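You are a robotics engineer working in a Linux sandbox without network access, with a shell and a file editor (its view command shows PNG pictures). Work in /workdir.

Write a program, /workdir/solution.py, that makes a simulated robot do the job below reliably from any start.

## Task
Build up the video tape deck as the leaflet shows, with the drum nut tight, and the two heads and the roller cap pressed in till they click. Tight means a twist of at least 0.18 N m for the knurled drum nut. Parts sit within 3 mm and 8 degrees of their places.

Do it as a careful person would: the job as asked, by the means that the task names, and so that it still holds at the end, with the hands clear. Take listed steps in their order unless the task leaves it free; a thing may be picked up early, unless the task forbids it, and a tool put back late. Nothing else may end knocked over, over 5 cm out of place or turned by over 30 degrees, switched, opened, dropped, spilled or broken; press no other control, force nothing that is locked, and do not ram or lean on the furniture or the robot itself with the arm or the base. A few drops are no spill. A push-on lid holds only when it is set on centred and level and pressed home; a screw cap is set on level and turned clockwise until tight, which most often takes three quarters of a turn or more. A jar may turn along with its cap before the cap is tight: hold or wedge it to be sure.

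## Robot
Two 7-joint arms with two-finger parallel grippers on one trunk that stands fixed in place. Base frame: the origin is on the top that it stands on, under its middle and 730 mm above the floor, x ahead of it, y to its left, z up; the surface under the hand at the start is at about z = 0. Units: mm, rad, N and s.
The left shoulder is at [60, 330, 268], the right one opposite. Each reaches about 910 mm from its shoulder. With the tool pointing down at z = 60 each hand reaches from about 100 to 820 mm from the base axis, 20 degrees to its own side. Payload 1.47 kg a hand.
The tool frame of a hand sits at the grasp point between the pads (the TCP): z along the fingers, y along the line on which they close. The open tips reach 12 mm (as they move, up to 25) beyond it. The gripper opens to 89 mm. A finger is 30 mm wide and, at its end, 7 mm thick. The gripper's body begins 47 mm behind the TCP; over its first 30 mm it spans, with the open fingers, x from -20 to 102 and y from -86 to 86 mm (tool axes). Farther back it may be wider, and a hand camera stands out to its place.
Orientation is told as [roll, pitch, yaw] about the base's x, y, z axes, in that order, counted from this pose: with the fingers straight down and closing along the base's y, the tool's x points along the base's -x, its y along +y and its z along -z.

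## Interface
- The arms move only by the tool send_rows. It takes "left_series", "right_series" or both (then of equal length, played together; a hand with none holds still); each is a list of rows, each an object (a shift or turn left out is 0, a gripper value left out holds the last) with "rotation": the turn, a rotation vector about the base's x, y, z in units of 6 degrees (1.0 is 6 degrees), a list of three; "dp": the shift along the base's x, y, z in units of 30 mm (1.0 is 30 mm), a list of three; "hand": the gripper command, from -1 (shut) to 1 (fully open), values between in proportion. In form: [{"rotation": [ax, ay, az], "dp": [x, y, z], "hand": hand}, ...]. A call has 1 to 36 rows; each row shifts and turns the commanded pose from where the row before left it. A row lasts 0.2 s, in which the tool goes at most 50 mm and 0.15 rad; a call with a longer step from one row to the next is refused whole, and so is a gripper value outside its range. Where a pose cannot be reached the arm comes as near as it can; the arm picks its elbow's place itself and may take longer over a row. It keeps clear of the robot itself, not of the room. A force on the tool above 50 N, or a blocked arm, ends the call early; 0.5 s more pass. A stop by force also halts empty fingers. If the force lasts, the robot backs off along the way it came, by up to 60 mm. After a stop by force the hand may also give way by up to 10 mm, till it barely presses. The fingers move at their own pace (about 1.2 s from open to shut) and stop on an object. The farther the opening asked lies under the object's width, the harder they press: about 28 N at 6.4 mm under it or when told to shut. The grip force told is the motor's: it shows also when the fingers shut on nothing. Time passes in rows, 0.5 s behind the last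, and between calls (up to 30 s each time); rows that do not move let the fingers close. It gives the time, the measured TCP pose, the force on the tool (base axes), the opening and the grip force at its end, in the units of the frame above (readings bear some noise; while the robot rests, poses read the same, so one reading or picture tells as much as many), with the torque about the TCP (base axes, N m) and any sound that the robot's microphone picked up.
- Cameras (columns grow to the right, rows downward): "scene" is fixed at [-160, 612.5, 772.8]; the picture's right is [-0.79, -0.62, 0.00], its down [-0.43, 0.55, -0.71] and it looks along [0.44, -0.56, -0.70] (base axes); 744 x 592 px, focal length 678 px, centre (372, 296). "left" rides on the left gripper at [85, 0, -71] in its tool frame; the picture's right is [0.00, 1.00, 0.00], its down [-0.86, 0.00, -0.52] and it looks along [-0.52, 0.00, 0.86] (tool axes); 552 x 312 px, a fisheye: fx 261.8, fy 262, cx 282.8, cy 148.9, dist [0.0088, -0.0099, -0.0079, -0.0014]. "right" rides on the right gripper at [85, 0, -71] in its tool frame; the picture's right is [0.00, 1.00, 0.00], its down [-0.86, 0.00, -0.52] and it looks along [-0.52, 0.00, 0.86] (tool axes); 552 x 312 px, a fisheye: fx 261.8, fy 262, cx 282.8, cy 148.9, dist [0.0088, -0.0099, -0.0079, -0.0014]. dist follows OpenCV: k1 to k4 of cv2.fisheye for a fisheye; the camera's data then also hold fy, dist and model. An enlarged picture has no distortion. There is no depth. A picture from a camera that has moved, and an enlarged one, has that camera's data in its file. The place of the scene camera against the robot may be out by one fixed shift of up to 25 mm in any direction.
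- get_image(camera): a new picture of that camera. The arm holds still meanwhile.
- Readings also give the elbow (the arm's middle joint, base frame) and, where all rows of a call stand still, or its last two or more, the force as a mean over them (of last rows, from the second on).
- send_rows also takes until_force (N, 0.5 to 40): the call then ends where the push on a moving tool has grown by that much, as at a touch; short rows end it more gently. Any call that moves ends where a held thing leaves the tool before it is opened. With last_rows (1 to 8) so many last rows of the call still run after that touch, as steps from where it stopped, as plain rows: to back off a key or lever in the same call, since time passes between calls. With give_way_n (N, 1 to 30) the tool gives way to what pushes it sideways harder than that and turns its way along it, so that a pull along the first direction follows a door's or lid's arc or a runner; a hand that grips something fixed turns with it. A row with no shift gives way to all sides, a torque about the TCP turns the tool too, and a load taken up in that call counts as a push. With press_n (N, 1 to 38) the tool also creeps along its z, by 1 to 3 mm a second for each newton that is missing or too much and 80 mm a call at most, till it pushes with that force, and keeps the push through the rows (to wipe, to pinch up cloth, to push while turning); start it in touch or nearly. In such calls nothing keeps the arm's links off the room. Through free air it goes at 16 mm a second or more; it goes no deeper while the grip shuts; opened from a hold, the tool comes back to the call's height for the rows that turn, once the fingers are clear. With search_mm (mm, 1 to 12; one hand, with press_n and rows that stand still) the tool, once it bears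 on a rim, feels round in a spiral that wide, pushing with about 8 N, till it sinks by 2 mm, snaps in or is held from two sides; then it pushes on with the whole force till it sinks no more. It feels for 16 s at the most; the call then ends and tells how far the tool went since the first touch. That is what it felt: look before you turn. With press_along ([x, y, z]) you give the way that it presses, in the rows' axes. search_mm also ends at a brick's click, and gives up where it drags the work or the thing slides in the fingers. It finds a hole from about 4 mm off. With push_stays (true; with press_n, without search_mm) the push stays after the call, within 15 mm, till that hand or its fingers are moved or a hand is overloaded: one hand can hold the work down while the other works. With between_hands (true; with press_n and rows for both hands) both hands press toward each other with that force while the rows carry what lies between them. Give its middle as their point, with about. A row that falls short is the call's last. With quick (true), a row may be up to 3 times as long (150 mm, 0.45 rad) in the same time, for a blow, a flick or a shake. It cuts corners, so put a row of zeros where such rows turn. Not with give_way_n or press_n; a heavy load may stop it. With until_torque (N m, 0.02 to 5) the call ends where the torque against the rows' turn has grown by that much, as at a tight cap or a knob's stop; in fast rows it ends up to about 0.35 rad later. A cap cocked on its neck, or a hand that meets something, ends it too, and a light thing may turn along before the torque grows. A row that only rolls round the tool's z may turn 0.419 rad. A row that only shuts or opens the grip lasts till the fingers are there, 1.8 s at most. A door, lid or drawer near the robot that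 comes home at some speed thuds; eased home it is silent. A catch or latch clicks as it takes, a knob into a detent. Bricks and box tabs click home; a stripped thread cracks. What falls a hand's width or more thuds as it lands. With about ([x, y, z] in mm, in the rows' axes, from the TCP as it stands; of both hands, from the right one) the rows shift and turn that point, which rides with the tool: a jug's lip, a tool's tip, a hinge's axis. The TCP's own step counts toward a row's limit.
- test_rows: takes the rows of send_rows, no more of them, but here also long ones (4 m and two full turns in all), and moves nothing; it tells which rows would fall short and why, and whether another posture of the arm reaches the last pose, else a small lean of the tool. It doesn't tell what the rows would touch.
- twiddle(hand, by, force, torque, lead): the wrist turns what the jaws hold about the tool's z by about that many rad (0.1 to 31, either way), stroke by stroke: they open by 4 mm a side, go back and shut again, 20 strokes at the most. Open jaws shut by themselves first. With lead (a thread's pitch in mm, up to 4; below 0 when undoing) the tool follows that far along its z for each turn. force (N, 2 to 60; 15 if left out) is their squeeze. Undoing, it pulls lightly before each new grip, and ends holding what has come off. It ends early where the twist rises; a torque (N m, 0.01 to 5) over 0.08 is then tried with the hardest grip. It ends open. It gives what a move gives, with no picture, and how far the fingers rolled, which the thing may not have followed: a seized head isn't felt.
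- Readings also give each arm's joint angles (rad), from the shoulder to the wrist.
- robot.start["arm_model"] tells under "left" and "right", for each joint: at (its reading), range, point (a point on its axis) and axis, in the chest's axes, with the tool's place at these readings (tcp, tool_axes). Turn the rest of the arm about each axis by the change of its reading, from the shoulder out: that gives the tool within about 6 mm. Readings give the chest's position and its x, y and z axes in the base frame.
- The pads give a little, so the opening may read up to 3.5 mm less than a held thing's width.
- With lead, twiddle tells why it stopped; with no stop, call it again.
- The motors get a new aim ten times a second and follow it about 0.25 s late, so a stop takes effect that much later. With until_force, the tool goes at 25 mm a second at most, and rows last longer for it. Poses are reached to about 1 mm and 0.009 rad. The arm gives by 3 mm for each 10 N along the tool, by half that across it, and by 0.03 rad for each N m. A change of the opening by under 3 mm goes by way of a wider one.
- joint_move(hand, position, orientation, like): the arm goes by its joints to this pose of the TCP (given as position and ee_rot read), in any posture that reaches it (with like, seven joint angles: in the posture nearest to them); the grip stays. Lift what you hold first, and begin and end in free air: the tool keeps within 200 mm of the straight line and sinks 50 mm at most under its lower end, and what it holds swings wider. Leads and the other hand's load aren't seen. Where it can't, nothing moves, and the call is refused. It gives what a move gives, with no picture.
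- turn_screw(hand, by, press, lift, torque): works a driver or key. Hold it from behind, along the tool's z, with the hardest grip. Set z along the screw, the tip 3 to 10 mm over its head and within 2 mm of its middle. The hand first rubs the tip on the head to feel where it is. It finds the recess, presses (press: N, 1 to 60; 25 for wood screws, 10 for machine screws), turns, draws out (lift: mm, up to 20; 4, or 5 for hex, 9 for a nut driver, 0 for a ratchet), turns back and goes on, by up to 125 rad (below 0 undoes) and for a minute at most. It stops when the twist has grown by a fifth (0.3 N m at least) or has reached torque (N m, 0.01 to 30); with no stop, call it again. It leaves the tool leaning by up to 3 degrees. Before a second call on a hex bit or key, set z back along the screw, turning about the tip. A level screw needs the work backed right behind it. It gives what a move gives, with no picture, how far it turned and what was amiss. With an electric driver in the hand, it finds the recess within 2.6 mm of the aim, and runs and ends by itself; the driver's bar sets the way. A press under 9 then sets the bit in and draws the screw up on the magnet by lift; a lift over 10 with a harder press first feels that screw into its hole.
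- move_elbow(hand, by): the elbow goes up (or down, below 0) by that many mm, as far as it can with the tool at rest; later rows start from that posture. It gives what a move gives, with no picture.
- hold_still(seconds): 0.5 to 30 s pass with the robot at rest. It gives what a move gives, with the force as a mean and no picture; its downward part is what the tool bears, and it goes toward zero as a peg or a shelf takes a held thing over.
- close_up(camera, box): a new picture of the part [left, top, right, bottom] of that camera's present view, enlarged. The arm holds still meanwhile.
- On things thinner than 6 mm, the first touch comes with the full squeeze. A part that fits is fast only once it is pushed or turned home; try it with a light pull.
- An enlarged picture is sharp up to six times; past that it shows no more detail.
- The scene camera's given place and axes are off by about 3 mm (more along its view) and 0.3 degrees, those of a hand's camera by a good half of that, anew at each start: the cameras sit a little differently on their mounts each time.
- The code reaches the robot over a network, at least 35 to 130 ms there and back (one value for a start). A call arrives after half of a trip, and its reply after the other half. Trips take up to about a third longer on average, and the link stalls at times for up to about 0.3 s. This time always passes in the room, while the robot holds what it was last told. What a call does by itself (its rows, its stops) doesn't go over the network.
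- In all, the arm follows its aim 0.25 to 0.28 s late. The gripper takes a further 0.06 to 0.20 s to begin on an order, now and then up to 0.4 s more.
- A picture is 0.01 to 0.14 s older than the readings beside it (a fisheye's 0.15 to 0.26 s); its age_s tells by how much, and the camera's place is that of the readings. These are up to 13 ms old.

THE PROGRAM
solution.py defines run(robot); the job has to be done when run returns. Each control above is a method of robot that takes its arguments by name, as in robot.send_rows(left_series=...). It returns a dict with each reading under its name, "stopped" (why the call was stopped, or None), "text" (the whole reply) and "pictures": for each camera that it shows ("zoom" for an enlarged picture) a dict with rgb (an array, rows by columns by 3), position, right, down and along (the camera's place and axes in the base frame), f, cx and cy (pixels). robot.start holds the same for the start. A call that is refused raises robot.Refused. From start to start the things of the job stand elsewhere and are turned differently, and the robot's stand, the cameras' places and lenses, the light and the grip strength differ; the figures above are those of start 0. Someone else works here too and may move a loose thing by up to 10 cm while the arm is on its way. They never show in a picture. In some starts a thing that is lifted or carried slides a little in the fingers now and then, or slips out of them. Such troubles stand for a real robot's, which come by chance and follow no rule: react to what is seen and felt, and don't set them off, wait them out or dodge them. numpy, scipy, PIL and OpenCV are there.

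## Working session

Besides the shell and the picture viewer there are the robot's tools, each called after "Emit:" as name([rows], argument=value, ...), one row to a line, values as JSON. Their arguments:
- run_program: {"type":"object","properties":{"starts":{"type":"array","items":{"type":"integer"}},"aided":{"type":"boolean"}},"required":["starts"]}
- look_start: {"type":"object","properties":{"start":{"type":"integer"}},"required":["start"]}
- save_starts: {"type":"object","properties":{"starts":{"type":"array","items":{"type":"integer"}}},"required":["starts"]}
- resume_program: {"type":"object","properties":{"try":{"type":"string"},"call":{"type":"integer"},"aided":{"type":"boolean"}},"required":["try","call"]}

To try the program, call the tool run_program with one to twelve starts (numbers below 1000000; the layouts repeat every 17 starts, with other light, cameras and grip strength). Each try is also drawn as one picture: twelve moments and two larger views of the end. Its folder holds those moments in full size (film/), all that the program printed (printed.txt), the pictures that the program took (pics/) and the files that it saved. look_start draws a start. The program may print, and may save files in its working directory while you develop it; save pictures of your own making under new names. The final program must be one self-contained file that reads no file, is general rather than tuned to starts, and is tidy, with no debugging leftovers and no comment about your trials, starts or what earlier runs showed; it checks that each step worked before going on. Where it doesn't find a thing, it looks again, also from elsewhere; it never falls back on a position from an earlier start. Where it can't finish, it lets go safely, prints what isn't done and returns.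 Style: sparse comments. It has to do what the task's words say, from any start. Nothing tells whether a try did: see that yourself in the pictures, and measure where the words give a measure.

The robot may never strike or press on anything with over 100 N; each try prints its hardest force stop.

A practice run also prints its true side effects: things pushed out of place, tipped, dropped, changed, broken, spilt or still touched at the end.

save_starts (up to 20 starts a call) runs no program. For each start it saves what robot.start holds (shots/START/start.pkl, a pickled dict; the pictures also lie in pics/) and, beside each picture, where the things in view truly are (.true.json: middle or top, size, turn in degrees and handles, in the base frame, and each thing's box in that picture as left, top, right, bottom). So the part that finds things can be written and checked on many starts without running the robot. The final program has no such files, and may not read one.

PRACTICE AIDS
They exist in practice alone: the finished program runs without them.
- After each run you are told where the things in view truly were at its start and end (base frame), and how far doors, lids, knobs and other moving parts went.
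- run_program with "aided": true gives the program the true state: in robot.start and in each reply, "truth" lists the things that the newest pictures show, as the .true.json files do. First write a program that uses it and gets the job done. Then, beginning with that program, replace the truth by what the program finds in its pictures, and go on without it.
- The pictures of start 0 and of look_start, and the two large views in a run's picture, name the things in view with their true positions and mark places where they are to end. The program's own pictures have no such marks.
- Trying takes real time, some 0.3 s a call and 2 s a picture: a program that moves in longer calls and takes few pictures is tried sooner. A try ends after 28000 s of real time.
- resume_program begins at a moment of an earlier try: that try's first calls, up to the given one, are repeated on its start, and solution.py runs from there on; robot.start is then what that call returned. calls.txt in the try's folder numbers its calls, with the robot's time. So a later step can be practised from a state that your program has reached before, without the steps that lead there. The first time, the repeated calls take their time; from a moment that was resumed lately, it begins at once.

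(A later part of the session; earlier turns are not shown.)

Emit:
run_program(starts=[17,18,22,23], aided=true)

```text
start 17: the program ran to its end; ended at 226 s after 155 calls; force stops 0; side effects: none; picture: runs/011_start17/film.png
truly, at the start (base frame, mm): video tape deck middle [363.0, -11.0, 42.0], turned -82.0 degrees; large white gear middle [451.0, -213.0, 19.0], turned -77.0 degrees; small blue gear middle [269.0, -212.0, 19.0], turned -103.0 degrees; grey reel table middle [214.0, -391.0, 21.0], turned -143.0 degrees; black reel table middle [471.0, -305.0, 22.0], turned 95.0 degrees; orange clutch wheel middle [401.0, -291.0, 19.0], turned 106.0 degrees; dull lower drum middle [177.0, 367.0, 9.0], turned -174.0 degrees; green-topped head drum middle [476.0, 206.0, 17.0], turned -17.0 degrees; white guide roller middle [596.0, 241.0, 13.0], turned 17.0 degrees; white guide roller middle [195.0, 61.0, 13.0], turned 94.0 degrees; rubber pinch roller middle [261.0, -297.0, 20.0], turned 78.0 degrees; knurled drum nut middle [171.0, 277.0, 7.0], turned 60.0 degrees; red erase head middle [236.0, 441.0, 15.0], turned 173.0 degrees; silver sound head middle [412.0, 168.0, 9.0], turned -146.0 degrees; yellow roller cap middle [467.0, -454.0, 6.0], turned -89.0 degrees; parts carton middle [343.0, 563.0, 343.0], turned 170.0 degrees
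truly, at the end (base frame, mm): video tape deck middle [363.0, -11.0, 42.0], turned -82.0 degrees; large white gear middle [451.0, -213.0, 19.0], turned -77.0 degrees; small blue gear middle [269.0, -212.0, 19.0], turned -103.0 degrees; grey reel table middle [214.0, -391.0, 21.0], turned -143.0 degrees; black reel table middle [471.0, -305.0, 22.0], turned 95.0 degrees; orange clutch wheel middle [401.0, -291.0, 19.0], turned 106.0 degrees; dull lower drum middle [177.0, 367.0, 9.0], turned -174.0 degrees; green-topped head drum middle [476.0, 206.0, 17.0], turned -17.0 degrees; white guide roller middle [596.0, 241.0, 13.0], turned 17.0 degrees; white guide roller middle [195.0, 61.0, 13.0], turned 94.0 degrees; rubber pinch roller middle [261.0, -297.0, 20.0], turned 78.0 degrees; knurled drum nut middle [171.0, 277.0, 7.0], turned 60.0 degrees; red erase head middle [236.0, 441.0, 15.0], turned 173.0 degrees; silver sound head middle [412.0, 168.0, 9.0], turned -146.0 degrees; yellow roller cap middle [467.0, -454.0, 6.0], turned -89.0 degrees; parts carton middle [343.0, 563.0, 343.0], turned 170.0 degrees
['silver sound head', 'red erase head'] 157 s

start 18: the program ran to its end; ended at 256 s after 172 calls; force stops 0; side effects: none; picture: runs/011_start18/film.png
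truly, at the start (base frame, mm): video tape deck middle [371.0, -72.0, 42.0], turned 88.0 degrees; large white gear middle [45.0, -456.0, 10.0], turned 1.0 degrees; small blue gear middle [590.0, -336.0, 10.0], turned -159.0 degrees; grey reel table middle [100.0, -122.0, 13.0], turned -53.0 degrees; black reel table middle [424.0, -303.0, 22.0], turned 120.0 degrees; orange clutch wheel middle [321.0, -420.0, 19.0], turned -46.0 degrees; dull lower drum middle [463.0, 325.0, 18.0], turned -130.0 degrees; green-topped head drum middle [320.0, 133.0, 14.0], turned -134.0 degrees; white guide roller middle [329.0, 226.0, 22.0], turned 107.0 degrees; white guide roller middle [170.0, 82.0, 13.0], turned -47.0 degrees; rubber pinch roller middle [330.0, -488.0, 11.0], turned -40.0 degrees; knurled drum nut middle [168.0, 355.0, 12.0], turned -126.0 degrees; red erase head middle [213.0, 16.0, 15.0], turned 159.0 degrees; silver sound head middle [218.0, 278.0, 24.0], turned -36.0 degrees; yellow roller cap middle [214.0, -341.0, 15.0], turned -10.0 degrees; insulated wire reel middle [586.0, 504.0, 333.0], turned -128.0 degrees
truly, at the end (base frame, mm): video tape deck middle [371.0, -72.0, 42.0], turned 88.0 degrees; large white gear middle [45.0, -456.0, 10.0], turned 1.0 degrees; small blue gear middle [590.0, -336.0, 10.0], turned -159.0 degrees; grey reel table middle [100.0, -122.0, 13.0], turned -53.0 degrees; black reel table middle [424.0, -303.0, 22.0], turned 120.0 degrees; orange clutch wheel middle [321.0, -420.0, 19.0], turned -46.0 degrees; dull lower drum middle [463.0, 325.0, 18.0], turned -130.0 degrees; green-topped head drum middle [320.0, 133.0, 14.0], turned -134.0 degrees; white guide roller middle [329.0, 226.0, 22.0], turned 107.0 degrees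; white guide roller middle [170.0, 82.0, 13.0], turned -47.0 degrees; rubber pinch roller middle [330.0, -488.0, 11.0], turned -40.0 degrees; knurled drum nut middle [168.0, 355.0, 12.0], turned -126.0 degrees; red erase head middle [213.0, 16.0, 15.0], turned 159.0 degrees; silver sound head middle [218.0, 278.0, 24.0], turned -36.0 degrees; yellow roller cap middle [214.0, -341.0, 15.0], turned -10.0 degrees; parts carton middle [293.0, 513.0, 343.0], turned 170.0 degrees
['large white gear', 'large white gear', 'silver sound head', 'red erase head'] 177 s

start 22: the program ran to its end; ended at 223 s after 158 calls; force stops 0; side effects: none; picture: runs/011_start22/film.png
truly, at the start (base frame, mm): video tape deck middle [268.0, -44.0, 42.0], turned -144.0 degrees; large white gear middle [465.0, -360.0, 19.0], turned -11.0 degrees; small blue gear middle [219.0, -484.0, 10.0], turned 109.0 degrees; grey reel table middle [283.0, -265.0, 22.0], turned 18.0 degrees; black reel table middle [583.0, -354.0, 13.0], turned 62.0 degrees; orange clutch wheel middle [165.0, -313.0, 17.0], turned 134.0 degrees; dull lower drum middle [195.0, 321.0, 18.0], turned 32.0 degrees; green-topped head drum middle [459.0, 321.0, 17.0], turned -138.0 degrees; white guide roller middle [375.0, 130.0, 7.0], turned 158.0 degrees; white guide roller middle [409.0, 180.0, 22.0], turned 98.0 degrees; rubber pinch roller middle [355.0, -468.0, 10.0], turned 3.0 degrees; knurled drum nut middle [240.0, 152.0, 16.0], turned 77.0 degrees; red erase head middle [271.0, 357.0, 24.0], turned -12.0 degrees; silver sound head middle [459.0, 396.0, 15.0], turned -96.0 degrees; yellow roller cap middle [445.0, -235.0, 15.0], turned 159.0 degrees; parts carton middle [293.0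, 513.0, 343.0], turned 170.0 degrees
truly, at the end (base frame, mm): video tape deck middle [268.0, -44.0, 42.0], turned -144.0 degrees; large white gear middle [465.0, -360.0, 19.0], turned -11.0 degrees; small blue gear middle [219.0, -484.0, 10.0], turned 109.0 degrees; grey reel table middle [283.0, -265.0, 22.0], turned 18.0 degrees; black reel table middle [583.0, -354.0, 13.0], turned 62.0 degrees; orange clutch wheel middle [165.0, -313.0, 17.0], turned 134.0 degrees; dull lower drum middle [195.0, 321.0, 18.0], turned 32.0 degrees; green-topped head drum middle [459.0, 321.0, 17.0], turned -138.0 degrees; white guide roller middle [375.0, 130.0, 7.0], turned 158.0 degrees; white guide roller middle [409.0, 180.0, 22.0], turned 98.0 degrees; rubber pinch roller middle [355.0, -468.0, 10.0], turned 3.0 degrees; knurled drum nut middle [240.0, 152.0, 16.0], turned 77.0 degrees; red erase head middle [271.0, 357.0, 24.0], turned -12.0 degrees; silver sound head middle [459.0, 396.0, 15.0], turned -96.0 degrees; yellow roller cap middle [445.0, -235.0, 15.0], turned 159.0 degrees; parts carton middle [293.0, 513.0, 343.0], turned 170.0 degrees
['silver sound head', 'red erase head'] 160 s

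start 23: the program ran to its end; ended at 230 s after 160 calls; force stops 0; side effects: none; picture: runs/011_start23/film.png
truly, at the start (base frame, mm): video tape deck middle [403.0, 4.0, 42.0], turned -91.0 degrees; large white gear middle [456.0, -241.0, 19.0], turned -53.0 degrees; small blue gear middle [253.0, -213.0, 17.0], turned 143.0 degrees; grey reel table middle [186.0, -150.0, 13.0], turned -84.0 degrees; black reel table middle [242.0, -413.0, 22.0], turned 53.0 degrees; orange clutch wheel middle [176.0, 17.0, 10.0], turned -105.0 degrees; dull lower drum middle [426.0, 225.0, 18.0], turned 154.0 degrees; green-topped head drum middle [317.0, 324.0, 17.0], turned -149.0 degrees; white guide roller middle [487.0, 217.0, 22.0], turned 90.0 degrees; white guide roller middle [185.0, 161.0, 13.0], turned -36.0 degrees; rubber pinch roller middle [269.0, -309.0, 20.0], turned -67.0 degrees; knurled drum nut middle [183.0, 215.0, 7.0], turned 158.0 degrees; red erase head middle [202.0, 313.0, 7.0], turned -113.0 degrees; silver sound head middle [259.0, 152.0, 15.0], turned -151.0 degrees; yellow roller cap middle [471.0, -407.0, 15.0], turned 69.0 degrees; parts carton middle [343.0, 563.0, 343.0], turned 170.0 degrees
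truly, at the end (base frame, mm): video tape deck middle [403.0, 4.0, 42.0], turned -91.0 degrees; large white gear middle [456.0, -241.0, 19.0], turned -53.0 degrees; small blue gear middle [253.0, -213.0, 17.0], turned 143.0 degrees; grey reel table middle [186.0, -150.0, 13.0], turned -84.0 degrees; black reel table middle [242.0, -413.0, 22.0], turned 53.0 degrees; orange clutch wheel middle [176.0, 17.0, 10.0], turned -105.0 degrees; dull lower drum middle [426.0, 225.0, 18.0], turned 154.0 degrees; green-topped head drum middle [317.0, 324.0, 17.0], turned -149.0 degrees; white guide roller middle [487.0, 217.0, 22.0], turned 90.0 degrees; white guide roller middle [185.0, 161.0, 13.0], turned -36.0 degrees; rubber pinch roller middle [269.0, -309.0, 20.0], turned -67.0 degrees; knurled drum nut middle [183.0, 215.0, 7.0], turned 158.0 degrees; red erase head middle [202.0, 313.0, 7.0], turned -113.0 degrees; silver sound head middle [259.0, 152.0, 15.0], turned -151.0 degrees; yellow roller cap middle [471.0, -407.0, 15.0], turned 69.0 degrees; parts carton middle [343.0, 563.0, 343.0], turned 170.0 degrees
['red erase head'] 161 s
```

Emit:
run_program(starts=[19,20,21,24,25,27,28,29,30,31,32,33], aided=true)

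```text
start 19: the program ran to its end; ended at 250 s after 165 calls; force stops 0; side effects: none; picture: runs/012_start19/film.png
truly, at the start (base frame, mm): video tape deck middle [393.0, -2.0, 42.0], turned 99.0 degrees; large white gear middle [428.0, -203.0, 19.0], turned 109.0 degrees; small blue gear middle [426.0, -468.0, 10.0], turned 112.0 degrees; grey reel table middle [340.0, -226.0, 22.0], turned 150.0 degrees; black reel table middle [567.0, -375.0, 13.0], turned 101.0 degrees; orange clutch wheel middle [178.0, 9.0, 10.0], turned 38.0 degrees; dull lower drum middle [582.0, 324.0, 9.0], turned -20.0 degrees; green-topped head drum middle [433.0, 216.0, 17.0], turned -109.0 degrees; white guide roller middle [423.0, 367.0, 22.0], turned -72.0 degrees; white guide roller middle [345.0, 413.0, 22.0], turned 97.0 degrees; rubber pinch roller middle [257.0, -287.0, 20.0], turned -57.0 degrees; knurled drum nut middle [212.0, 363.0, 16.0], turned -119.0 degrees; red erase head middle [424.0, 461.0, 15.0], turned -127.0 degrees; silver sound head middle [216.0, 298.0, 24.0], turned 110.0 degrees; yellow roller cap middle [452.0, -306.0, 15.0], turned -7.0 degrees; parts carton middle [343.0, 563.0, 343.0], turned 170.0 degrees
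truly, at the end (base frame, mm): video tape deck middle [393.0, -2.0, 42.0], turned 99.0 degrees; large white gear middle [428.0, -203.0, 19.0], turned 109.0 degrees; small blue gear middle [426.0, -468.0, 10.0], turned 112.0 degrees; grey reel table middle [340.0, -226.0, 22.0], turned 150.0 degrees; black reel table middle [567.0, -375.0, 13.0], turned 101.0 degrees; orange clutch wheel middle [178.0, 9.0, 10.0], turned 38.0 degrees; dull lower drum middle [582.0, 324.0, 9.0], turned -20.0 degrees; green-topped head drum middle [433.0, 216.0, 17.0], turned -109.0 degrees; white guide roller middle [423.0, 367.0, 22.0], turned -72.0 degrees; white guide roller middle [345.0, 413.0, 22.0], turned 97.0 degrees; rubber pinch roller middle [257.0, -287.0, 20.0], turned -57.0 degrees; knurled drum nut middle [212.0, 363.0, 16.0], turned -119.0 degrees; red erase head middle [424.0, 461.0, 15.0], turned -127.0 degrees; silver sound head middle [216.0, 298.0, 24.0], turned 110.0 degrees; yellow roller cap middle [452.0, -306.0, 15.0], turned -7.0 degrees; parts carton middle [343.0, 563.0, 343.0], turned 170.0 degrees
['silver sound head'] 205 s

start 20: the program ran to its end; ended at 0 s after 0 calls; force stops 0; side effects: none; picture: runs/012_start20/film.png
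truly, at the start (base frame, mm): video tape deck middle [379.0, -33.0, 42.0], turned 162.0 degrees; large white gear middle [649.0, -319.0, 10.0], turned 51.0 degrees; small blue gear middle [481.0, -270.0, 19.0], turned -108.0 degrees; grey reel table middle [554.0, -281.0, 13.0], turned 88.0 degrees; black reel table middle [234.0, -363.0, 22.0], turned 109.0 degrees; orange clutch wheel middle [442.0, -426.0, 17.0], turned -13.0 degrees; dull lower drum middle [568.0, 268.0, 9.0], turned 5.0 degrees; green-topped head drum middle [594.0, 363.0, 8.0], turned 123.0 degrees; white guide roller middle [357.0, 155.0, 13.0], turned -140.0 degrees; white guide roller middle [185.0, 266.0, 13.0], turned 30.0 degrees; rubber pinch roller middle [299.0, -424.0, 20.0], turned -98.0 degrees; knurled drum nut middle [268.0, 210.0, 16.0], turned 128.0 degrees; red erase head middle [415.0, 333.0, 24.0], turned -38.0 degrees; silver sound head middle [235.0, 323.0, 24.0], turned -112.0 degrees; yellow roller cap middle [387.0, -282.0, 15.0], turned 164.0 degrees; thick copper wire spool middle [463.0, 566.0, 345.0], turned 86.0 degrees
truly, at the end (base frame, mm): video tape deck middle [379.0, -33.0, 42.0], turned 162.0 degrees; large white gear middle [649.0, -319.0, 10.0], turned 51.0 degrees; small blue gear middle [481.0, -270.0, 19.0], turned -108.0 degrees; grey reel table middle [554.0, -281.0, 13.0], turned 88.0 degrees; black reel table middle [234.0, -363.0, 22.0], turned 109.0 degrees; orange clutch wheel middle [442.0, -426.0, 17.0], turned -13.0 degrees; dull lower drum middle [568.0, 268.0, 9.0], turned 5.0 degrees; green-topped head drum middle [594.0, 363.0, 8.0], turned 123.0 degrees; white guide roller middle [357.0, 155.0, 13.0], turned -140.0 degrees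; white guide roller middle [185.0, 266.0, 13.0], turned 30.0 degrees; rubber pinch roller middle [299.0, -424.0, 20.0], turned -98.0 degrees; knurled drum nut middle [268.0, 210.0, 16.0], turned 128.0 degrees; red erase head middle [415.0, 333.0, 24.0], turned -38.0 degrees; silver sound head middle [235.0, 323.0, 24.0], turned -112.0 degrees; yellow roller cap middle [387.0, -282.0, 15.0], turned 164.0 degrees; thick copper wire spool middle [463.0, 566.0, 345.0], turned 86.0 degrees
Traceback (most recent call last):
  File "solution.py", line 913, in run
    try: experiment(robot, cell, L, R)
         ~~~~~~~~~~^^^^^^^^^^^^^^^^^^^
  File "solution.py", line 919, in experiment
    cell.park(L)
    ~~~~~~~~~^^^
  File "solution.py", line 835, in park
    hand.travel(hand.free_options(poses))
    ~~~~~~~~~~~^^^^^^^^^^^^^^^^^^^^^^^^^^
  File "solution.py", line 734, in travel
    raise Trouble(f'the {self.side} arm finds no free way')
<run_path>.Trouble: the left arm finds no free way

start 21: the program ran to its end; ended at 218 s after 159 calls; force stops 0; side effects: none; picture: runs/012_start21/film.png
truly, at the start (base frame, mm): video tape deck middle [394.0, 14.0, 42.0], turned -82.0 degrees; large white gear middle [415.0, -224.0, 19.0], turned 139.0 degrees; small blue gear middle [211.0, -337.0, 19.0], turned 71.0 degrees; grey reel table middle [488.0, -424.0, 20.0], turned -149.0 degrees; black reel table middle [367.0, -311.0, 22.0], turned -109.0 degrees; orange clutch wheel middle [321.0, -177.0, 17.0], turned 57.0 degrees; dull lower drum middle [249.0, 235.0, 18.0], turned -164.0 degrees; green-topped head drum middle [421.0, 435.0, 13.0], turned 40.0 degrees; white guide roller middle [333.0, 296.0, 22.0], turned -170.0 degrees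; white guide roller middle [318.0, 381.0, 22.0], turned 12.0 degrees; rubber pinch roller middle [180.0, 2.0, 11.0], turned 157.0 degrees; knurled drum nut middle [580.0, 267.0, 7.0], turned -179.0 degrees; red erase head middle [240.0, 342.0, 24.0], turned 38.0 degrees; silver sound head middle [274.0, 436.0, 15.0], turned -155.0 degrees; yellow roller cap middle [243.0, -204.0, 15.0], turned 112.0 degrees; drum and head board middle [351.0, 301.0, 5.0], turned -90.0 degrees
truly, at the end (base frame, mm): video tape deck middle [394.0, 14.0, 42.0], turned -82.0 degrees; large white gear middle [415.0, -224.0, 19.0], turned 139.0 degrees; small blue gear middle [211.0, -337.0, 19.0], turned 71.0 degrees; grey reel table middle [488.0, -424.0, 20.0], turned -149.0 degrees; black reel table middle [367.0, -311.0, 22.0], turned -109.0 degrees; orange clutch wheel middle [321.0, -177.0, 17.0], turned 57.0 degrees; dull lower drum middle [249.0, 235.0, 18.0], turned -164.0 degrees; green-topped head drum middle [421.0, 435.0, 13.0], turned 40.0 degrees; white guide roller middle [333.0, 296.0, 22.0], turned -170.0 degrees; white guide roller middle [318.0, 381.0, 22.0], turned 12.0 degrees; rubber pinch roller middle [180.0, 2.0, 11.0], turned 157.0 degrees; knurled drum nut middle [580.0, 267.0, 7.0], turned -179.0 degrees; red erase head middle [240.0, 342.0, 24.0], turned 38.0 degrees; silver sound head middle [274.0, 436.0, 15.0], turned -155.0 degrees; yellow roller cap middle [243.0, -204.0, 15.0], turned 112.0 degrees; cell charger middle [30.0, 575.0, 333.0], turned -180.0 degrees
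['red erase head'] 186 s

start 24: the program ran to its end; ended at 209 s after 150 calls; force stops 0; side effects: none; picture: runs/012_start24/film.png
truly, at the start (base frame, mm): video tape deck middle [228.0, -29.0, 42.0], turned -3.0 degrees; large white gear middle [499.0, -415.0, 15.0], turned -80.0 degrees; small blue gear middle [166.0, -253.0, 17.0], turned -103.0 degrees; grey reel table middle [305.0, -251.0, 22.0], turned -62.0 degrees; black reel table middle [307.0, -366.0, 22.0], turned 79.0 degrees; orange clutch wheel middle [248.0, -480.0, 14.0], turned 132.0 degrees; dull lower drum middle [462.0, 355.0, 18.0], turned 32.0 degrees; green-topped head drum middle [281.0, 380.0, 17.0], turned 150.0 degrees; white guide roller middle [192.0, 116.0, 13.0], turned 60.0 degrees; white guide roller middle [234.0, 302.0, 22.0], turned 91.0 degrees; rubber pinch roller middle [346.0, -174.0, 11.0], turned -133.0 degrees; knurled drum nut middle [334.0, 183.0, 16.0], turned 83.0 degrees; red erase head middle [220.0, 178.0, 24.0], turned 138.0 degrees; silver sound head middle [515.0, 218.0, 15.0], turned 38.0 degrees; yellow roller cap middle [422.0, -494.0, 6.0], turned 102.0 degrees; thick copper wire spool middle [413.0, 516.0, 345.0], turned 86.0 degrees
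truly, at the end (base frame, mm): video tape deck middle [228.0, -29.0, 42.0], turned -3.0 degrees; large white gear middle [499.0, -415.0, 15.0], turned -80.0 degrees; small blue gear middle [166.0, -253.0, 17.0], turned -103.0 degrees; grey reel table middle [305.0, -251.0, 22.0], turned -62.0 degrees; black reel table middle [307.0, -366.0, 22.0], turned 79.0 degrees; orange clutch wheel middle [248.0, -480.0, 14.0], turned 132.0 degrees; dull lower drum middle [462.0, 355.0, 18.0], turned 32.0 degrees; green-topped head drum middle [281.0, 380.0, 17.0], turned 150.0 degrees; white guide roller middle [192.0, 116.0, 13.0], turned 60.0 degrees; white guide roller middle [234.0, 302.0, 22.0], turned 91.0 degrees; rubber pinch roller middle [346.0, -174.0, 11.0], turned -133.0 degrees; knurled drum nut middle [334.0, 183.0, 16.0], turned 83.0 degrees; red erase head middle [220.0, 178.0, 24.0], turned 138.0 degrees; silver sound head middle [515.0, 218.0, 15.0], turned 38.0 degrees; yellow roller cap middle [422.0, -494.0, 6.0], turned 102.0 degrees; parts carton middle [293.0, 513.0, 343.0], turned 170.0 degrees
['silver sound head'] 182 s

start 25: the program ran to its end; ended at 218 s after 151 calls; force stops 0; side effects: none; picture: runs/012_start25/film.png
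truly, at the start (base frame, mm): video tape deck middle [296.0, -12.0, 42.0], turned -10.0 degrees; large white gear middle [569.0, -476.0, 10.0], turned -117.0 degrees; small blue gear middle [464.0, -306.0, 19.0], turned 124.0 degrees; grey reel table middle [357.0, -483.0, 18.0], turned -145.0 degrees; black reel table middle [358.0, -341.0, 22.0], turned -38.0 degrees; orange clutch wheel middle [320.0, -231.0, 15.0], turned -105.0 degrees; dull lower drum middle [358.0, 316.0, 18.0], turned 3.0 degrees; green-topped head drum middle [522.0, 245.0, 17.0], turned 105.0 degrees; white guide roller middle [333.0, 244.0, 22.0], turned 112.0 degrees; white guide roller middle [545.0, 379.0, 13.0], turned -4.0 degrees; rubber pinch roller middle [463.0, -183.0, 11.0], turned 13.0 degrees; knurled drum nut middle [215.0, 283.0, 7.0], turned -88.0 degrees; red erase head middle [252.0, 151.0, 24.0], turned -11.0 degrees; silver sound head middle [361.0, 395.0, 15.0], turned 43.0 degrees; yellow roller cap middle [170.0, -449.0, 6.0], turned -22.0 degrees; parts carton middle [343.0, 513.0, 343.0], turned 170.0 degrees
truly, at the end (base frame, mm): video tape deck middle [296.0, -12.0, 42.0], turned -10.0 degrees; large white gear middle [569.0, -476.0, 10.0], turned -117.0 degrees; small blue gear middle [464.0, -306.0, 19.0], turned 124.0 degrees; grey reel table middle [357.0, -483.0, 18.0], turned -145.0 degrees; black reel table middle [358.0, -341.0, 22.0], turned -38.0 degrees; orange clutch wheel middle [320.0, -231.0, 15.0], turned -105.0 degrees; dull lower drum middle [358.0, 316.0, 18.0], turned 3.0 degrees; green-topped head drum middle [522.0, 245.0, 17.0], turned 105.0 degrees; white guide roller middle [333.0, 244.0, 22.0], turned 112.0 degrees; white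 guide roller middle [545.0, 379.0, 13.0], turned -4.0 degrees; rubber pinch roller middle [463.0, -183.0, 11.0], turned 13.0 degrees; knurled drum nut middle [215.0, 283.0, 7.0], turned -88.0 degrees; red erase head middle [252.0, 151.0, 24.0], turned -11.0 degrees; silver sound head middle [361.0, 395.0, 15.0], turned 43.0 degrees; yellow roller cap middle [170.0, -449.0, 6.0], turned -22.0 degrees; parts carton middle [343.0, 513.0, 343.0], turned 170.0 degrees
['silver sound head', 'red erase head'] 186 s

start 27: the program ran to its end; ended at 241 s after 162 calls; force stops 0; side effects: none; picture: runs/012_start27/film.png
truly, at the start (base frame, mm): video tape deck middle [418.0, -16.0, 42.0], turned -88.0 degrees; large white gear middle [212.0, -403.0, 19.0], turned -177.0 degrees; small blue gear middle [213.0, -191.0, 10.0], turned -72.0 degrees; grey reel table middle [450.0, -241.0, 22.0], turned -170.0 degrees; black reel table middle [476.0, -347.0, 22.0], turned 84.0 degrees; orange clutch wheel middle [197.0, 0.0, 10.0], turned -1.0 degrees; dull lower drum middle [520.0, 321.0, 18.0], turned -69.0 degrees; green-topped head drum middle [343.0, 448.0, 8.0], turned -94.0 degrees; white guide roller middle [371.0, 243.0, 22.0], turned 48.0 degrees; white guide roller middle [186.0, 370.0, 13.0], turned -17.0 degrees; rubber pinch roller middle [401.0, -186.0, 11.0], turned -58.0 degrees; knurled drum nut middle [281.0, 282.0, 16.0], turned 178.0 degrees; red erase head middle [233.0, 193.0, 24.0], turned 78.0 degrees; silver sound head middle [407.0, 300.0, 24.0], turned 114.0 degrees; yellow roller cap middle [403.0, -446.0, 6.0], turned -68.0 degrees; parts carton middle [343.0, 563.0, 343.0], turned 170.0 degrees
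truly, at the end (base frame, mm): video tape deck middle [418.0, -16.0, 42.0], turned -88.0 degrees; large white gear middle [212.0, -403.0, 19.0], turned -177.0 degrees; small blue gear middle [213.0, -191.0, 10.0], turned -72.0 degrees; grey reel table middle [450.0, -241.0, 22.0], turned -170.0 degrees; black reel table middle [476.0, -347.0, 22.0], turned 84.0 degrees; orange clutch wheel middle [197.0, 0.0, 10.0], turned -1.0 degrees; dull lower drum middle [520.0, 321.0, 18.0], turned -69.0 degrees; green-topped head drum middle [343.0, 448.0, 8.0], turned -94.0 degrees; white guide roller middle [371.0, 243.0, 22.0], turned 48.0 degrees; white guide roller middle [186.0, 370.0, 13.0], turned -17.0 degrees; rubber pinch roller middle [401.0, -186.0, 11.0], turned -58.0 degrees; knurled drum nut middle [281.0, 282.0, 16.0], turned 178.0 degrees; red erase head middle [233.0, 193.0, 24.0], turned 78.0 degrees; silver sound head middle [407.0, 300.0, 24.0], turned 114.0 degrees; yellow roller cap middle [403.0, -446.0, 6.0], turned -68.0 degrees; parts carton middle [343.0, 563.0, 343.0], turned 170.0 degrees
['red erase head'] 197 s

start 28: the program ran to its end; ended at 205 s after 147 calls; force stops 0; side effects: none; picture: runs/012_start28/film.png
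truly, at the start (base frame, mm): video tape deck middle [260.0, -13.0, 42.0], turned -12.0 degrees; large white gear middle [435.0, -212.0, 19.0], turned 67.0 degrees; small blue gear middle [178.0, -293.0, 19.0], turned -156.0 degrees; grey reel table middle [272.0, -361.0, 22.0], turned 91.0 degrees; black reel table middle [176.0, -209.0, 22.0], turned 83.0 degrees; orange clutch wheel middle [344.0, -391.0, 19.0], turned 150.0 degrees; dull lower drum middle [274.0, 184.0, 16.0], turned -133.0 degrees; green-topped head drum middle [371.0, 207.0, 17.0], turned 67.0 degrees; white guide roller middle [517.0, 379.0, 13.0], turned -4.0 degrees; white guide roller middle [478.0, 21.0, 13.0], turned -157.0 degrees; rubber pinch roller middle [161.0, -351.0, 20.0], turned -75.0 degrees; knurled drum nut middle [431.0, 382.0, 16.0], turned -88.0 degrees; red erase head middle [161.0, 205.0, 9.0], turned 80.0 degrees; silver sound head middle [457.0, 275.0, 24.0], turned -86.0 degrees; yellow roller cap middle [431.0, -314.0, 15.0], turned -174.0 degrees; gear board middle [311.0, -304.0, 5.0], turned -94.0 degrees
truly, at the end (base frame, mm): video tape deck middle [260.0, -13.0, 42.0], turned -12.0 degrees; large white gear middle [435.0, -212.0, 19.0], turned 67.0 degrees; small blue gear middle [178.0, -293.0, 19.0], turned -156.0 degrees; grey reel table middle [272.0, -361.0, 22.0], turned 91.0 degrees; black reel table middle [176.0, -209.0, 22.0], turned 83.0 degrees; orange clutch wheel middle [344.0, -391.0, 19.0], turned 150.0 degrees; dull lower drum middle [274.0, 184.0, 16.0], turned -133.0 degrees; green-topped head drum middle [371.0, 207.0, 17.0], turned 67.0 degrees; white guide roller middle [517.0, 379.0, 13.0], turned -4.0 degrees; white guide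 roller middle [478.0, 21.0, 13.0], turned -157.0 degrees; rubber pinch roller middle [161.0, -351.0, 20.0], turned -75.0 degrees; knurled drum nut middle [431.0, 382.0, 16.0], turned -88.0 degrees; red erase head middle [161.0, 205.0, 9.0], turned 80.0 degrees; silver sound head middle [457.0, 275.0, 24.0], turned -86.0 degrees; yellow roller cap middle [431.0, -314.0, 15.0], turned -174.0 degrees; parts carton middle [293.0, 563.0, 343.0], turned 170.0 degrees
['silver sound head', 'red erase head'] 180 s

start 29: the program ran to its end; ended at 230 s after 162 calls; force stops 0; side effects: none; picture: runs/012_start29/film.png
truly, at the start (base frame, mm): video tape deck middle [380.0, 11.0, 42.0], turned -92.0 degrees; large white gear middle [438.0, -313.0, 19.0], turned 36.0 degrees; small blue gear middle [297.0, -411.0, 19.0], turned 173.0 degrees; grey reel table middle [225.0, -372.0, 22.0], turned 142.0 degrees; black reel table middle [187.0, -55.0, 13.0], turned 46.0 degrees; orange clutch wheel middle [476.0, -218.0, 16.0], turned 44.0 degrees; dull lower drum middle [295.0, 323.0, 18.0], turned 12.0 degrees; green-topped head drum middle [441.0, 204.0, 17.0], turned -114.0 degrees; white guide roller middle [513.0, 419.0, 13.0], turned 30.0 degrees; white guide roller middle [532.0, 255.0, 13.0], turned -70.0 degrees; rubber pinch roller middle [203.0, -240.0, 10.0], turned -97.0 degrees; knurled drum nut middle [360.0, 448.0, 7.0], turned 107.0 degrees; red erase head middle [236.0, 296.0, 24.0], turned 104.0 degrees; silver sound head middle [237.0, 169.0, 9.0], turned 136.0 degrees; yellow roller cap middle [354.0, -414.0, 15.0], turned 2.0 degrees; parts carton middle [343.0, 563.0, 343.0], turned 170.0 degrees
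truly, at the end (base frame, mm): video tape deck middle [380.0, 11.0, 42.0], turned -92.0 degrees; large white gear middle [438.0, -313.0, 19.0], turned 36.0 degrees; small blue gear middle [297.0, -411.0, 19.0], turned 173.0 degrees; grey reel table middle [225.0, -372.0, 22.0], turned 142.0 degrees; black reel table middle [187.0, -55.0, 13.0], turned 46.0 degrees; orange clutch wheel middle [476.0, -218.0, 16.0], turned 44.0 degrees; dull lower drum middle [295.0, 323.0, 18.0], turned 12.0 degrees; green-topped head drum middle [441.0, 204.0, 17.0], turned -114.0 degrees; white guide roller middle [513.0, 419.0, 13.0], turned 30.0 degrees; white guide roller middle [532.0, 255.0, 13.0], turned -70.0 degrees; rubber pinch roller middle [203.0, -240.0, 10.0], turned -97.0 degrees; knurled drum nut middle [360.0, 448.0, 7.0], turned 107.0 degrees; red erase head middle [236.0, 296.0, 24.0], turned 104.0 degrees; silver sound head middle [237.0, 169.0, 9.0], turned 136.0 degrees; yellow roller cap middle [354.0, -414.0, 15.0], turned 2.0 degrees; parts carton middle [343.0, 563.0, 343.0], turned 170.0 degrees
['silver sound head'] 187 s

start 30: the program ran to its end; ended at 238 s after 162 calls; force stops 0; side effects: none; picture: runs/012_start30/film.png
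truly, at the start (base frame, mm): video tape deck middle [297.0, 22.0, 42.0], turned -162.0 degrees; large white gear middle [443.0, -419.0, 19.0], turned -70.0 degrees; small blue gear middle [297.0, -301.0, 19.0], turned 93.0 degrees; grey reel table middle [569.0, -281.0, 13.0], turned 75.0 degrees; black reel table middle [396.0, -285.0, 22.0], turned 142.0 degrees; orange clutch wheel middle [239.0, -303.0, 19.0], turned 15.0 degrees; dull lower drum middle [269.0, 349.0, 18.0], turned 30.0 degrees; green-topped head drum middle [250.0, 263.0, 17.0], turned 94.0 degrees; white guide roller middle [525.0, 9.0, 13.0], turned -23.0 degrees; white guide roller middle [251.0, 173.0, 7.0], turned 179.0 degrees; rubber pinch roller middle [515.0, -100.0, 11.0], turned 132.0 degrees; knurled drum nut middle [627.0, 341.0, 7.0], turned 100.0 degrees; red erase head middle [94.0, 183.0, 15.0], turned -159.0 degrees; silver sound head middle [605.0, 280.0, 15.0], turned 6.0 degrees; yellow roller cap middle [298.0, -423.0, 15.0], turned -16.0 degrees; drum and head board middle [370.0, 305.0, 5.0], turned -90.0 degrees
truly, at the end (base frame, mm): video tape deck middle [297.0, 22.0, 42.0], turned -162.0 degrees; large white gear middle [443.0, -419.0, 19.0], turned -70.0 degrees; small blue gear middle [297.0, -301.0, 19.0], turned 93.0 degrees; grey reel table middle [569.0, -281.0, 13.0], turned 75.0 degrees; black reel table middle [396.0, -285.0, 22.0], turned 142.0 degrees; orange clutch wheel middle [239.0, -303.0, 19.0], turned 15.0 degrees; dull lower drum middle [269.0, 349.0, 18.0], turned 30.0 degrees; green-topped head drum middle [250.0, 263.0, 17.0], turned 94.0 degrees; white guide roller middle [525.0, 9.0, 13.0], turned -23.0 degrees; white guide roller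 middle [251.0, 173.0, 7.0], turned 179.0 degrees; rubber pinch roller middle [515.0, -100.0, 11.0], turned 132.0 degrees; knurled drum nut middle [627.0, 341.0, 7.0], turned 100.0 degrees; red erase head middle [94.0, 183.0, 15.0], turned -159.0 degrees; silver sound head middle [605.0, 280.0, 15.0], turned 6.0 degrees; yellow roller cap middle [298.0, -423.0, 15.0], turned -16.0 degrees; parts carton middle [343.0, 563.0, 343.0], turned 170.0 degrees
['silver sound head'] 185 s

start 31: the program ran to its end; ended at 240 s after 163 calls; force stops 0; side effects: none; picture: runs/012_start31/film.png
truly, at the start (base frame, mm): video tape deck middle [330.0, -46.0, 42.0], turned -88.0 degrees; large white gear middle [479.0, -446.0, 19.0], turned 6.0 degrees; small blue gear middle [382.0, -378.0, 19.0], turned -108.0 degrees; grey reel table middle [452.0, -333.0, 22.0], turned 78.0 degrees; black reel table middle [350.0, -469.0, 22.0], turned 16.0 degrees; orange clutch wheel middle [269.0, -368.0, 19.0], turned 83.0 degrees; dull lower drum middle [417.0, 377.0, 18.0], turned -155.0 degrees; green-topped head drum middle [140.0, -78.0, 8.0], turned -37.0 degrees; white guide roller middle [419.0, 268.0, 22.0], turned -23.0 degrees; white guide roller middle [165.0, 78.0, 13.0], turned 51.0 degrees; rubber pinch roller middle [180.0, -165.0, 11.0], turned 160.0 degrees; knurled drum nut middle [264.0, 157.0, 16.0], turned 43.0 degrees; red erase head middle [482.0, 205.0, 15.0], turned 138.0 degrees; silver sound head middle [308.0, 406.0, 15.0], turned 91.0 degrees; yellow roller cap middle [368.0, -214.0, 6.0], turned -135.0 degrees; drum and head board middle [305.0, 264.0, 5.0], turned -90.0 degrees
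truly, at the end (base frame, mm): video tape deck middle [330.0, -46.0, 42.0], turned -88.0 degrees; large white gear middle [479.0, -446.0, 19.0], turned 6.0 degrees; small blue gear middle [382.0, -378.0, 19.0], turned -108.0 degrees; grey reel table middle [452.0, -333.0, 22.0], turned 78.0 degrees; black reel table middle [350.0, -469.0, 22.0], turned 16.0 degrees; orange clutch wheel middle [269.0, -368.0, 19.0], turned 83.0 degrees; dull lower drum middle [417.0, 377.0, 18.0], turned -155.0 degrees; green-topped head drum middle [140.0, -78.0, 8.0], turned -37.0 degrees; white guide roller middle [419.0, 268.0, 22.0], turned -23.0 degrees; white guide roller middle [165.0, 78.0, 13.0], turned 51.0 degrees; rubber pinch roller middle [180.0, -165.0, 11.0], turned 160.0 degrees; knurled drum nut middle [264.0, 157.0, 16.0], turned 43.0 degrees; red erase head middle [482.0, 205.0, 15.0], turned 138.0 degrees; silver sound head middle [308.0, 406.0, 15.0], turned 91.0 degrees; yellow roller cap middle [368.0, -214.0, 6.0], turned -135.0 degrees; parts carton middle [293.0, 513.0, 343.0], turned 170.0 degrees
['silver sound head', 'red erase head'] 188 s

start 32: the program ran to its end; ended at 216 s after 154 calls; force stops 0; side effects: none; picture: runs/012_start32/film.png
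truly, at the start (base frame, mm): video tape deck middle [205.0, 12.0, 42.0], turned 107.0 degrees; large white gear middle [461.0, -197.0, 19.0], turned 100.0 degrees; small blue gear middle [241.0, -348.0, 19.0], turned 50.0 degrees; grey reel table middle [310.0, -224.0, 22.0], turned -100.0 degrees; black reel table middle [320.0, -403.0, 22.0], turned -153.0 degrees; orange clutch wheel middle [227.0, -186.0, 17.0], turned -44.0 degrees; dull lower drum middle [273.0, 232.0, 18.0], turned -117.0 degrees; green-topped head drum middle [504.0, 260.0, 17.0], turned 136.0 degrees; white guide roller middle [148.0, 256.0, 13.0], turned -177.0 degrees; white guide roller middle [481.0, 445.0, 13.0], turned -30.0 degrees; rubber pinch roller middle [472.0, -258.0, 20.0], turned 52.0 degrees; knurled drum nut middle [270.0, 444.0, 7.0], turned -49.0 degrees; red erase head middle [508.0, 64.0, 15.0], turned -27.0 degrees; silver sound head middle [409.0, 48.0, 15.0], turned -20.0 degrees; yellow roller cap middle [223.0, -295.0, 15.0], turned 101.0 degrees; thick copper wire spool middle [463.0, 566.0, 345.0], turned 86.0 degrees
truly, at the end (base frame, mm): video tape deck middle [205.0, 12.0, 42.0], turned 107.0 degrees; large white gear middle [461.0, -197.0, 19.0], turned 100.0 degrees; small blue gear middle [241.0, -348.0, 19.0], turned 50.0 degrees; grey reel table middle [310.0, -224.0, 22.0], turned -100.0 degrees; black reel table middle [320.0, -403.0, 22.0], turned -153.0 degrees; orange clutch wheel middle [227.0, -186.0, 17.0], turned -44.0 degrees; dull lower drum middle [273.0, 232.0, 18.0], turned -117.0 degrees; green-topped head drum middle [504.0, 260.0, 17.0], turned 136.0 degrees; white guide roller middle [148.0, 256.0, 13.0], turned -177.0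 degrees; white guide roller middle [481.0, 445.0, 13.0], turned -30.0 degrees; rubber pinch roller middle [472.0, -258.0, 20.0], turned 52.0 degrees; knurled drum nut middle [270.0, 444.0, 7.0], turned -49.0 degrees; red erase head middle [508.0, 64.0, 15.0], turned -27.0 degrees; silver sound head middle [409.0, 48.0, 15.0], turned -20.0 degrees; yellow roller cap middle [223.0, -295.0, 15.0], turned 101.0 degrees; thick copper wire spool middle [463.0, 566.0, 345.0], turned 86.0 degrees
[] 189 s

start 33: the program ran to its end; ended at 232 s after 160 calls; force stops 0; side effects: none; picture: runs/012_start33/film.png
truly, at the start (base frame, mm): video tape deck middle [376.0, -24.0, 42.0], turned 3.0 degrees; large white gear middle [512.0, -468.0, 10.0], turned -44.0 degrees; small blue gear middle [521.0, -370.0, 16.0], turned -142.0 degrees; grey reel table middle [165.0, -158.0, 13.0], turned 13.0 degrees; black reel table middle [487.0, -280.0, 22.0], turned -101.0 degrees; orange clutch wheel middle [219.0, -352.0, 19.0], turned 37.0 degrees; dull lower drum middle [448.0, 313.0, 18.0], turned -112.0 degrees; green-topped head drum middle [322.0, 187.0, 17.0], turned -58.0 degrees; white guide roller middle [251.0, 305.0, 22.0], turned -103.0 degrees; white guide roller middle [184.0, 79.0, 13.0], turned 127.0 degrees; rubber pinch roller middle [507.0, -227.0, 20.0], turned 121.0 degrees; knurled drum nut middle [463.0, 394.0, 11.0], turned 114.0 degrees; red erase head middle [306.0, 258.0, 24.0], turned 25.0 degrees; silver sound head middle [509.0, 163.0, 15.0], turned 94.0 degrees; yellow roller cap middle [190.0, -457.0, 6.0], turned 161.0 degrees; drum and head board middle [311.0, 295.0, 5.0], turned -97.0 degrees
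truly, at the end (base frame, mm): video tape deck middle [376.0, -24.0, 42.0], turned 3.0 degrees; large white gear middle [512.0, -468.0, 10.0], turned -44.0 degrees; small blue gear middle [521.0, -370.0, 16.0], turned -142.0 degrees; grey reel table middle [165.0, -158.0, 13.0], turned 13.0 degrees; black reel table middle [487.0, -280.0, 22.0], turned -101.0 degrees; orange clutch wheel middle [219.0, -352.0, 19.0], turned 37.0 degrees; dull lower drum middle [448.0, 313.0, 18.0], turned -112.0 degrees; green-topped head drum middle [322.0, 187.0, 17.0], turned -58.0 degrees; white guide roller middle [251.0, 305.0, 22.0], turned -103.0 degrees; white guide roller middle [184.0, 79.0, 13.0], turned 127.0 degrees; rubber pinch roller middle [507.0, -227.0, 20.0], turned 121.0 degrees; knurled drum nut middle [463.0, 394.0, 11.0], turned 114.0 degrees; red erase head middle [306.0, 258.0, 24.0], turned 25.0 degrees; silver sound head middle [509.0, 163.0, 15.0], turned 94.0 degrees; yellow roller cap middle [190.0, -457.0, 6.0], turned 161.0 degrees; thick copper wire spool middle [463.0, 566.0, 345.0], turned 87.0 degrees
['red erase head'] 188 s
```

```bash
cd /workdir; tail -qn1 runs/012*/printed.txt
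```

```text
['silver sound head'] 205 s

['red erase head'] 186 s
['silver sound head'] 182 s
['silver sound head', 'red erase head'] 186 s
['red erase head'] 197 s
['silver sound head', 'red erase head'] 180 s
['silver sound head'] 187 s
['silver sound head'] 185 s
['silver sound head', 'red erase head'] 188 s
[] 189 s
['red erase head'] 188 s
```

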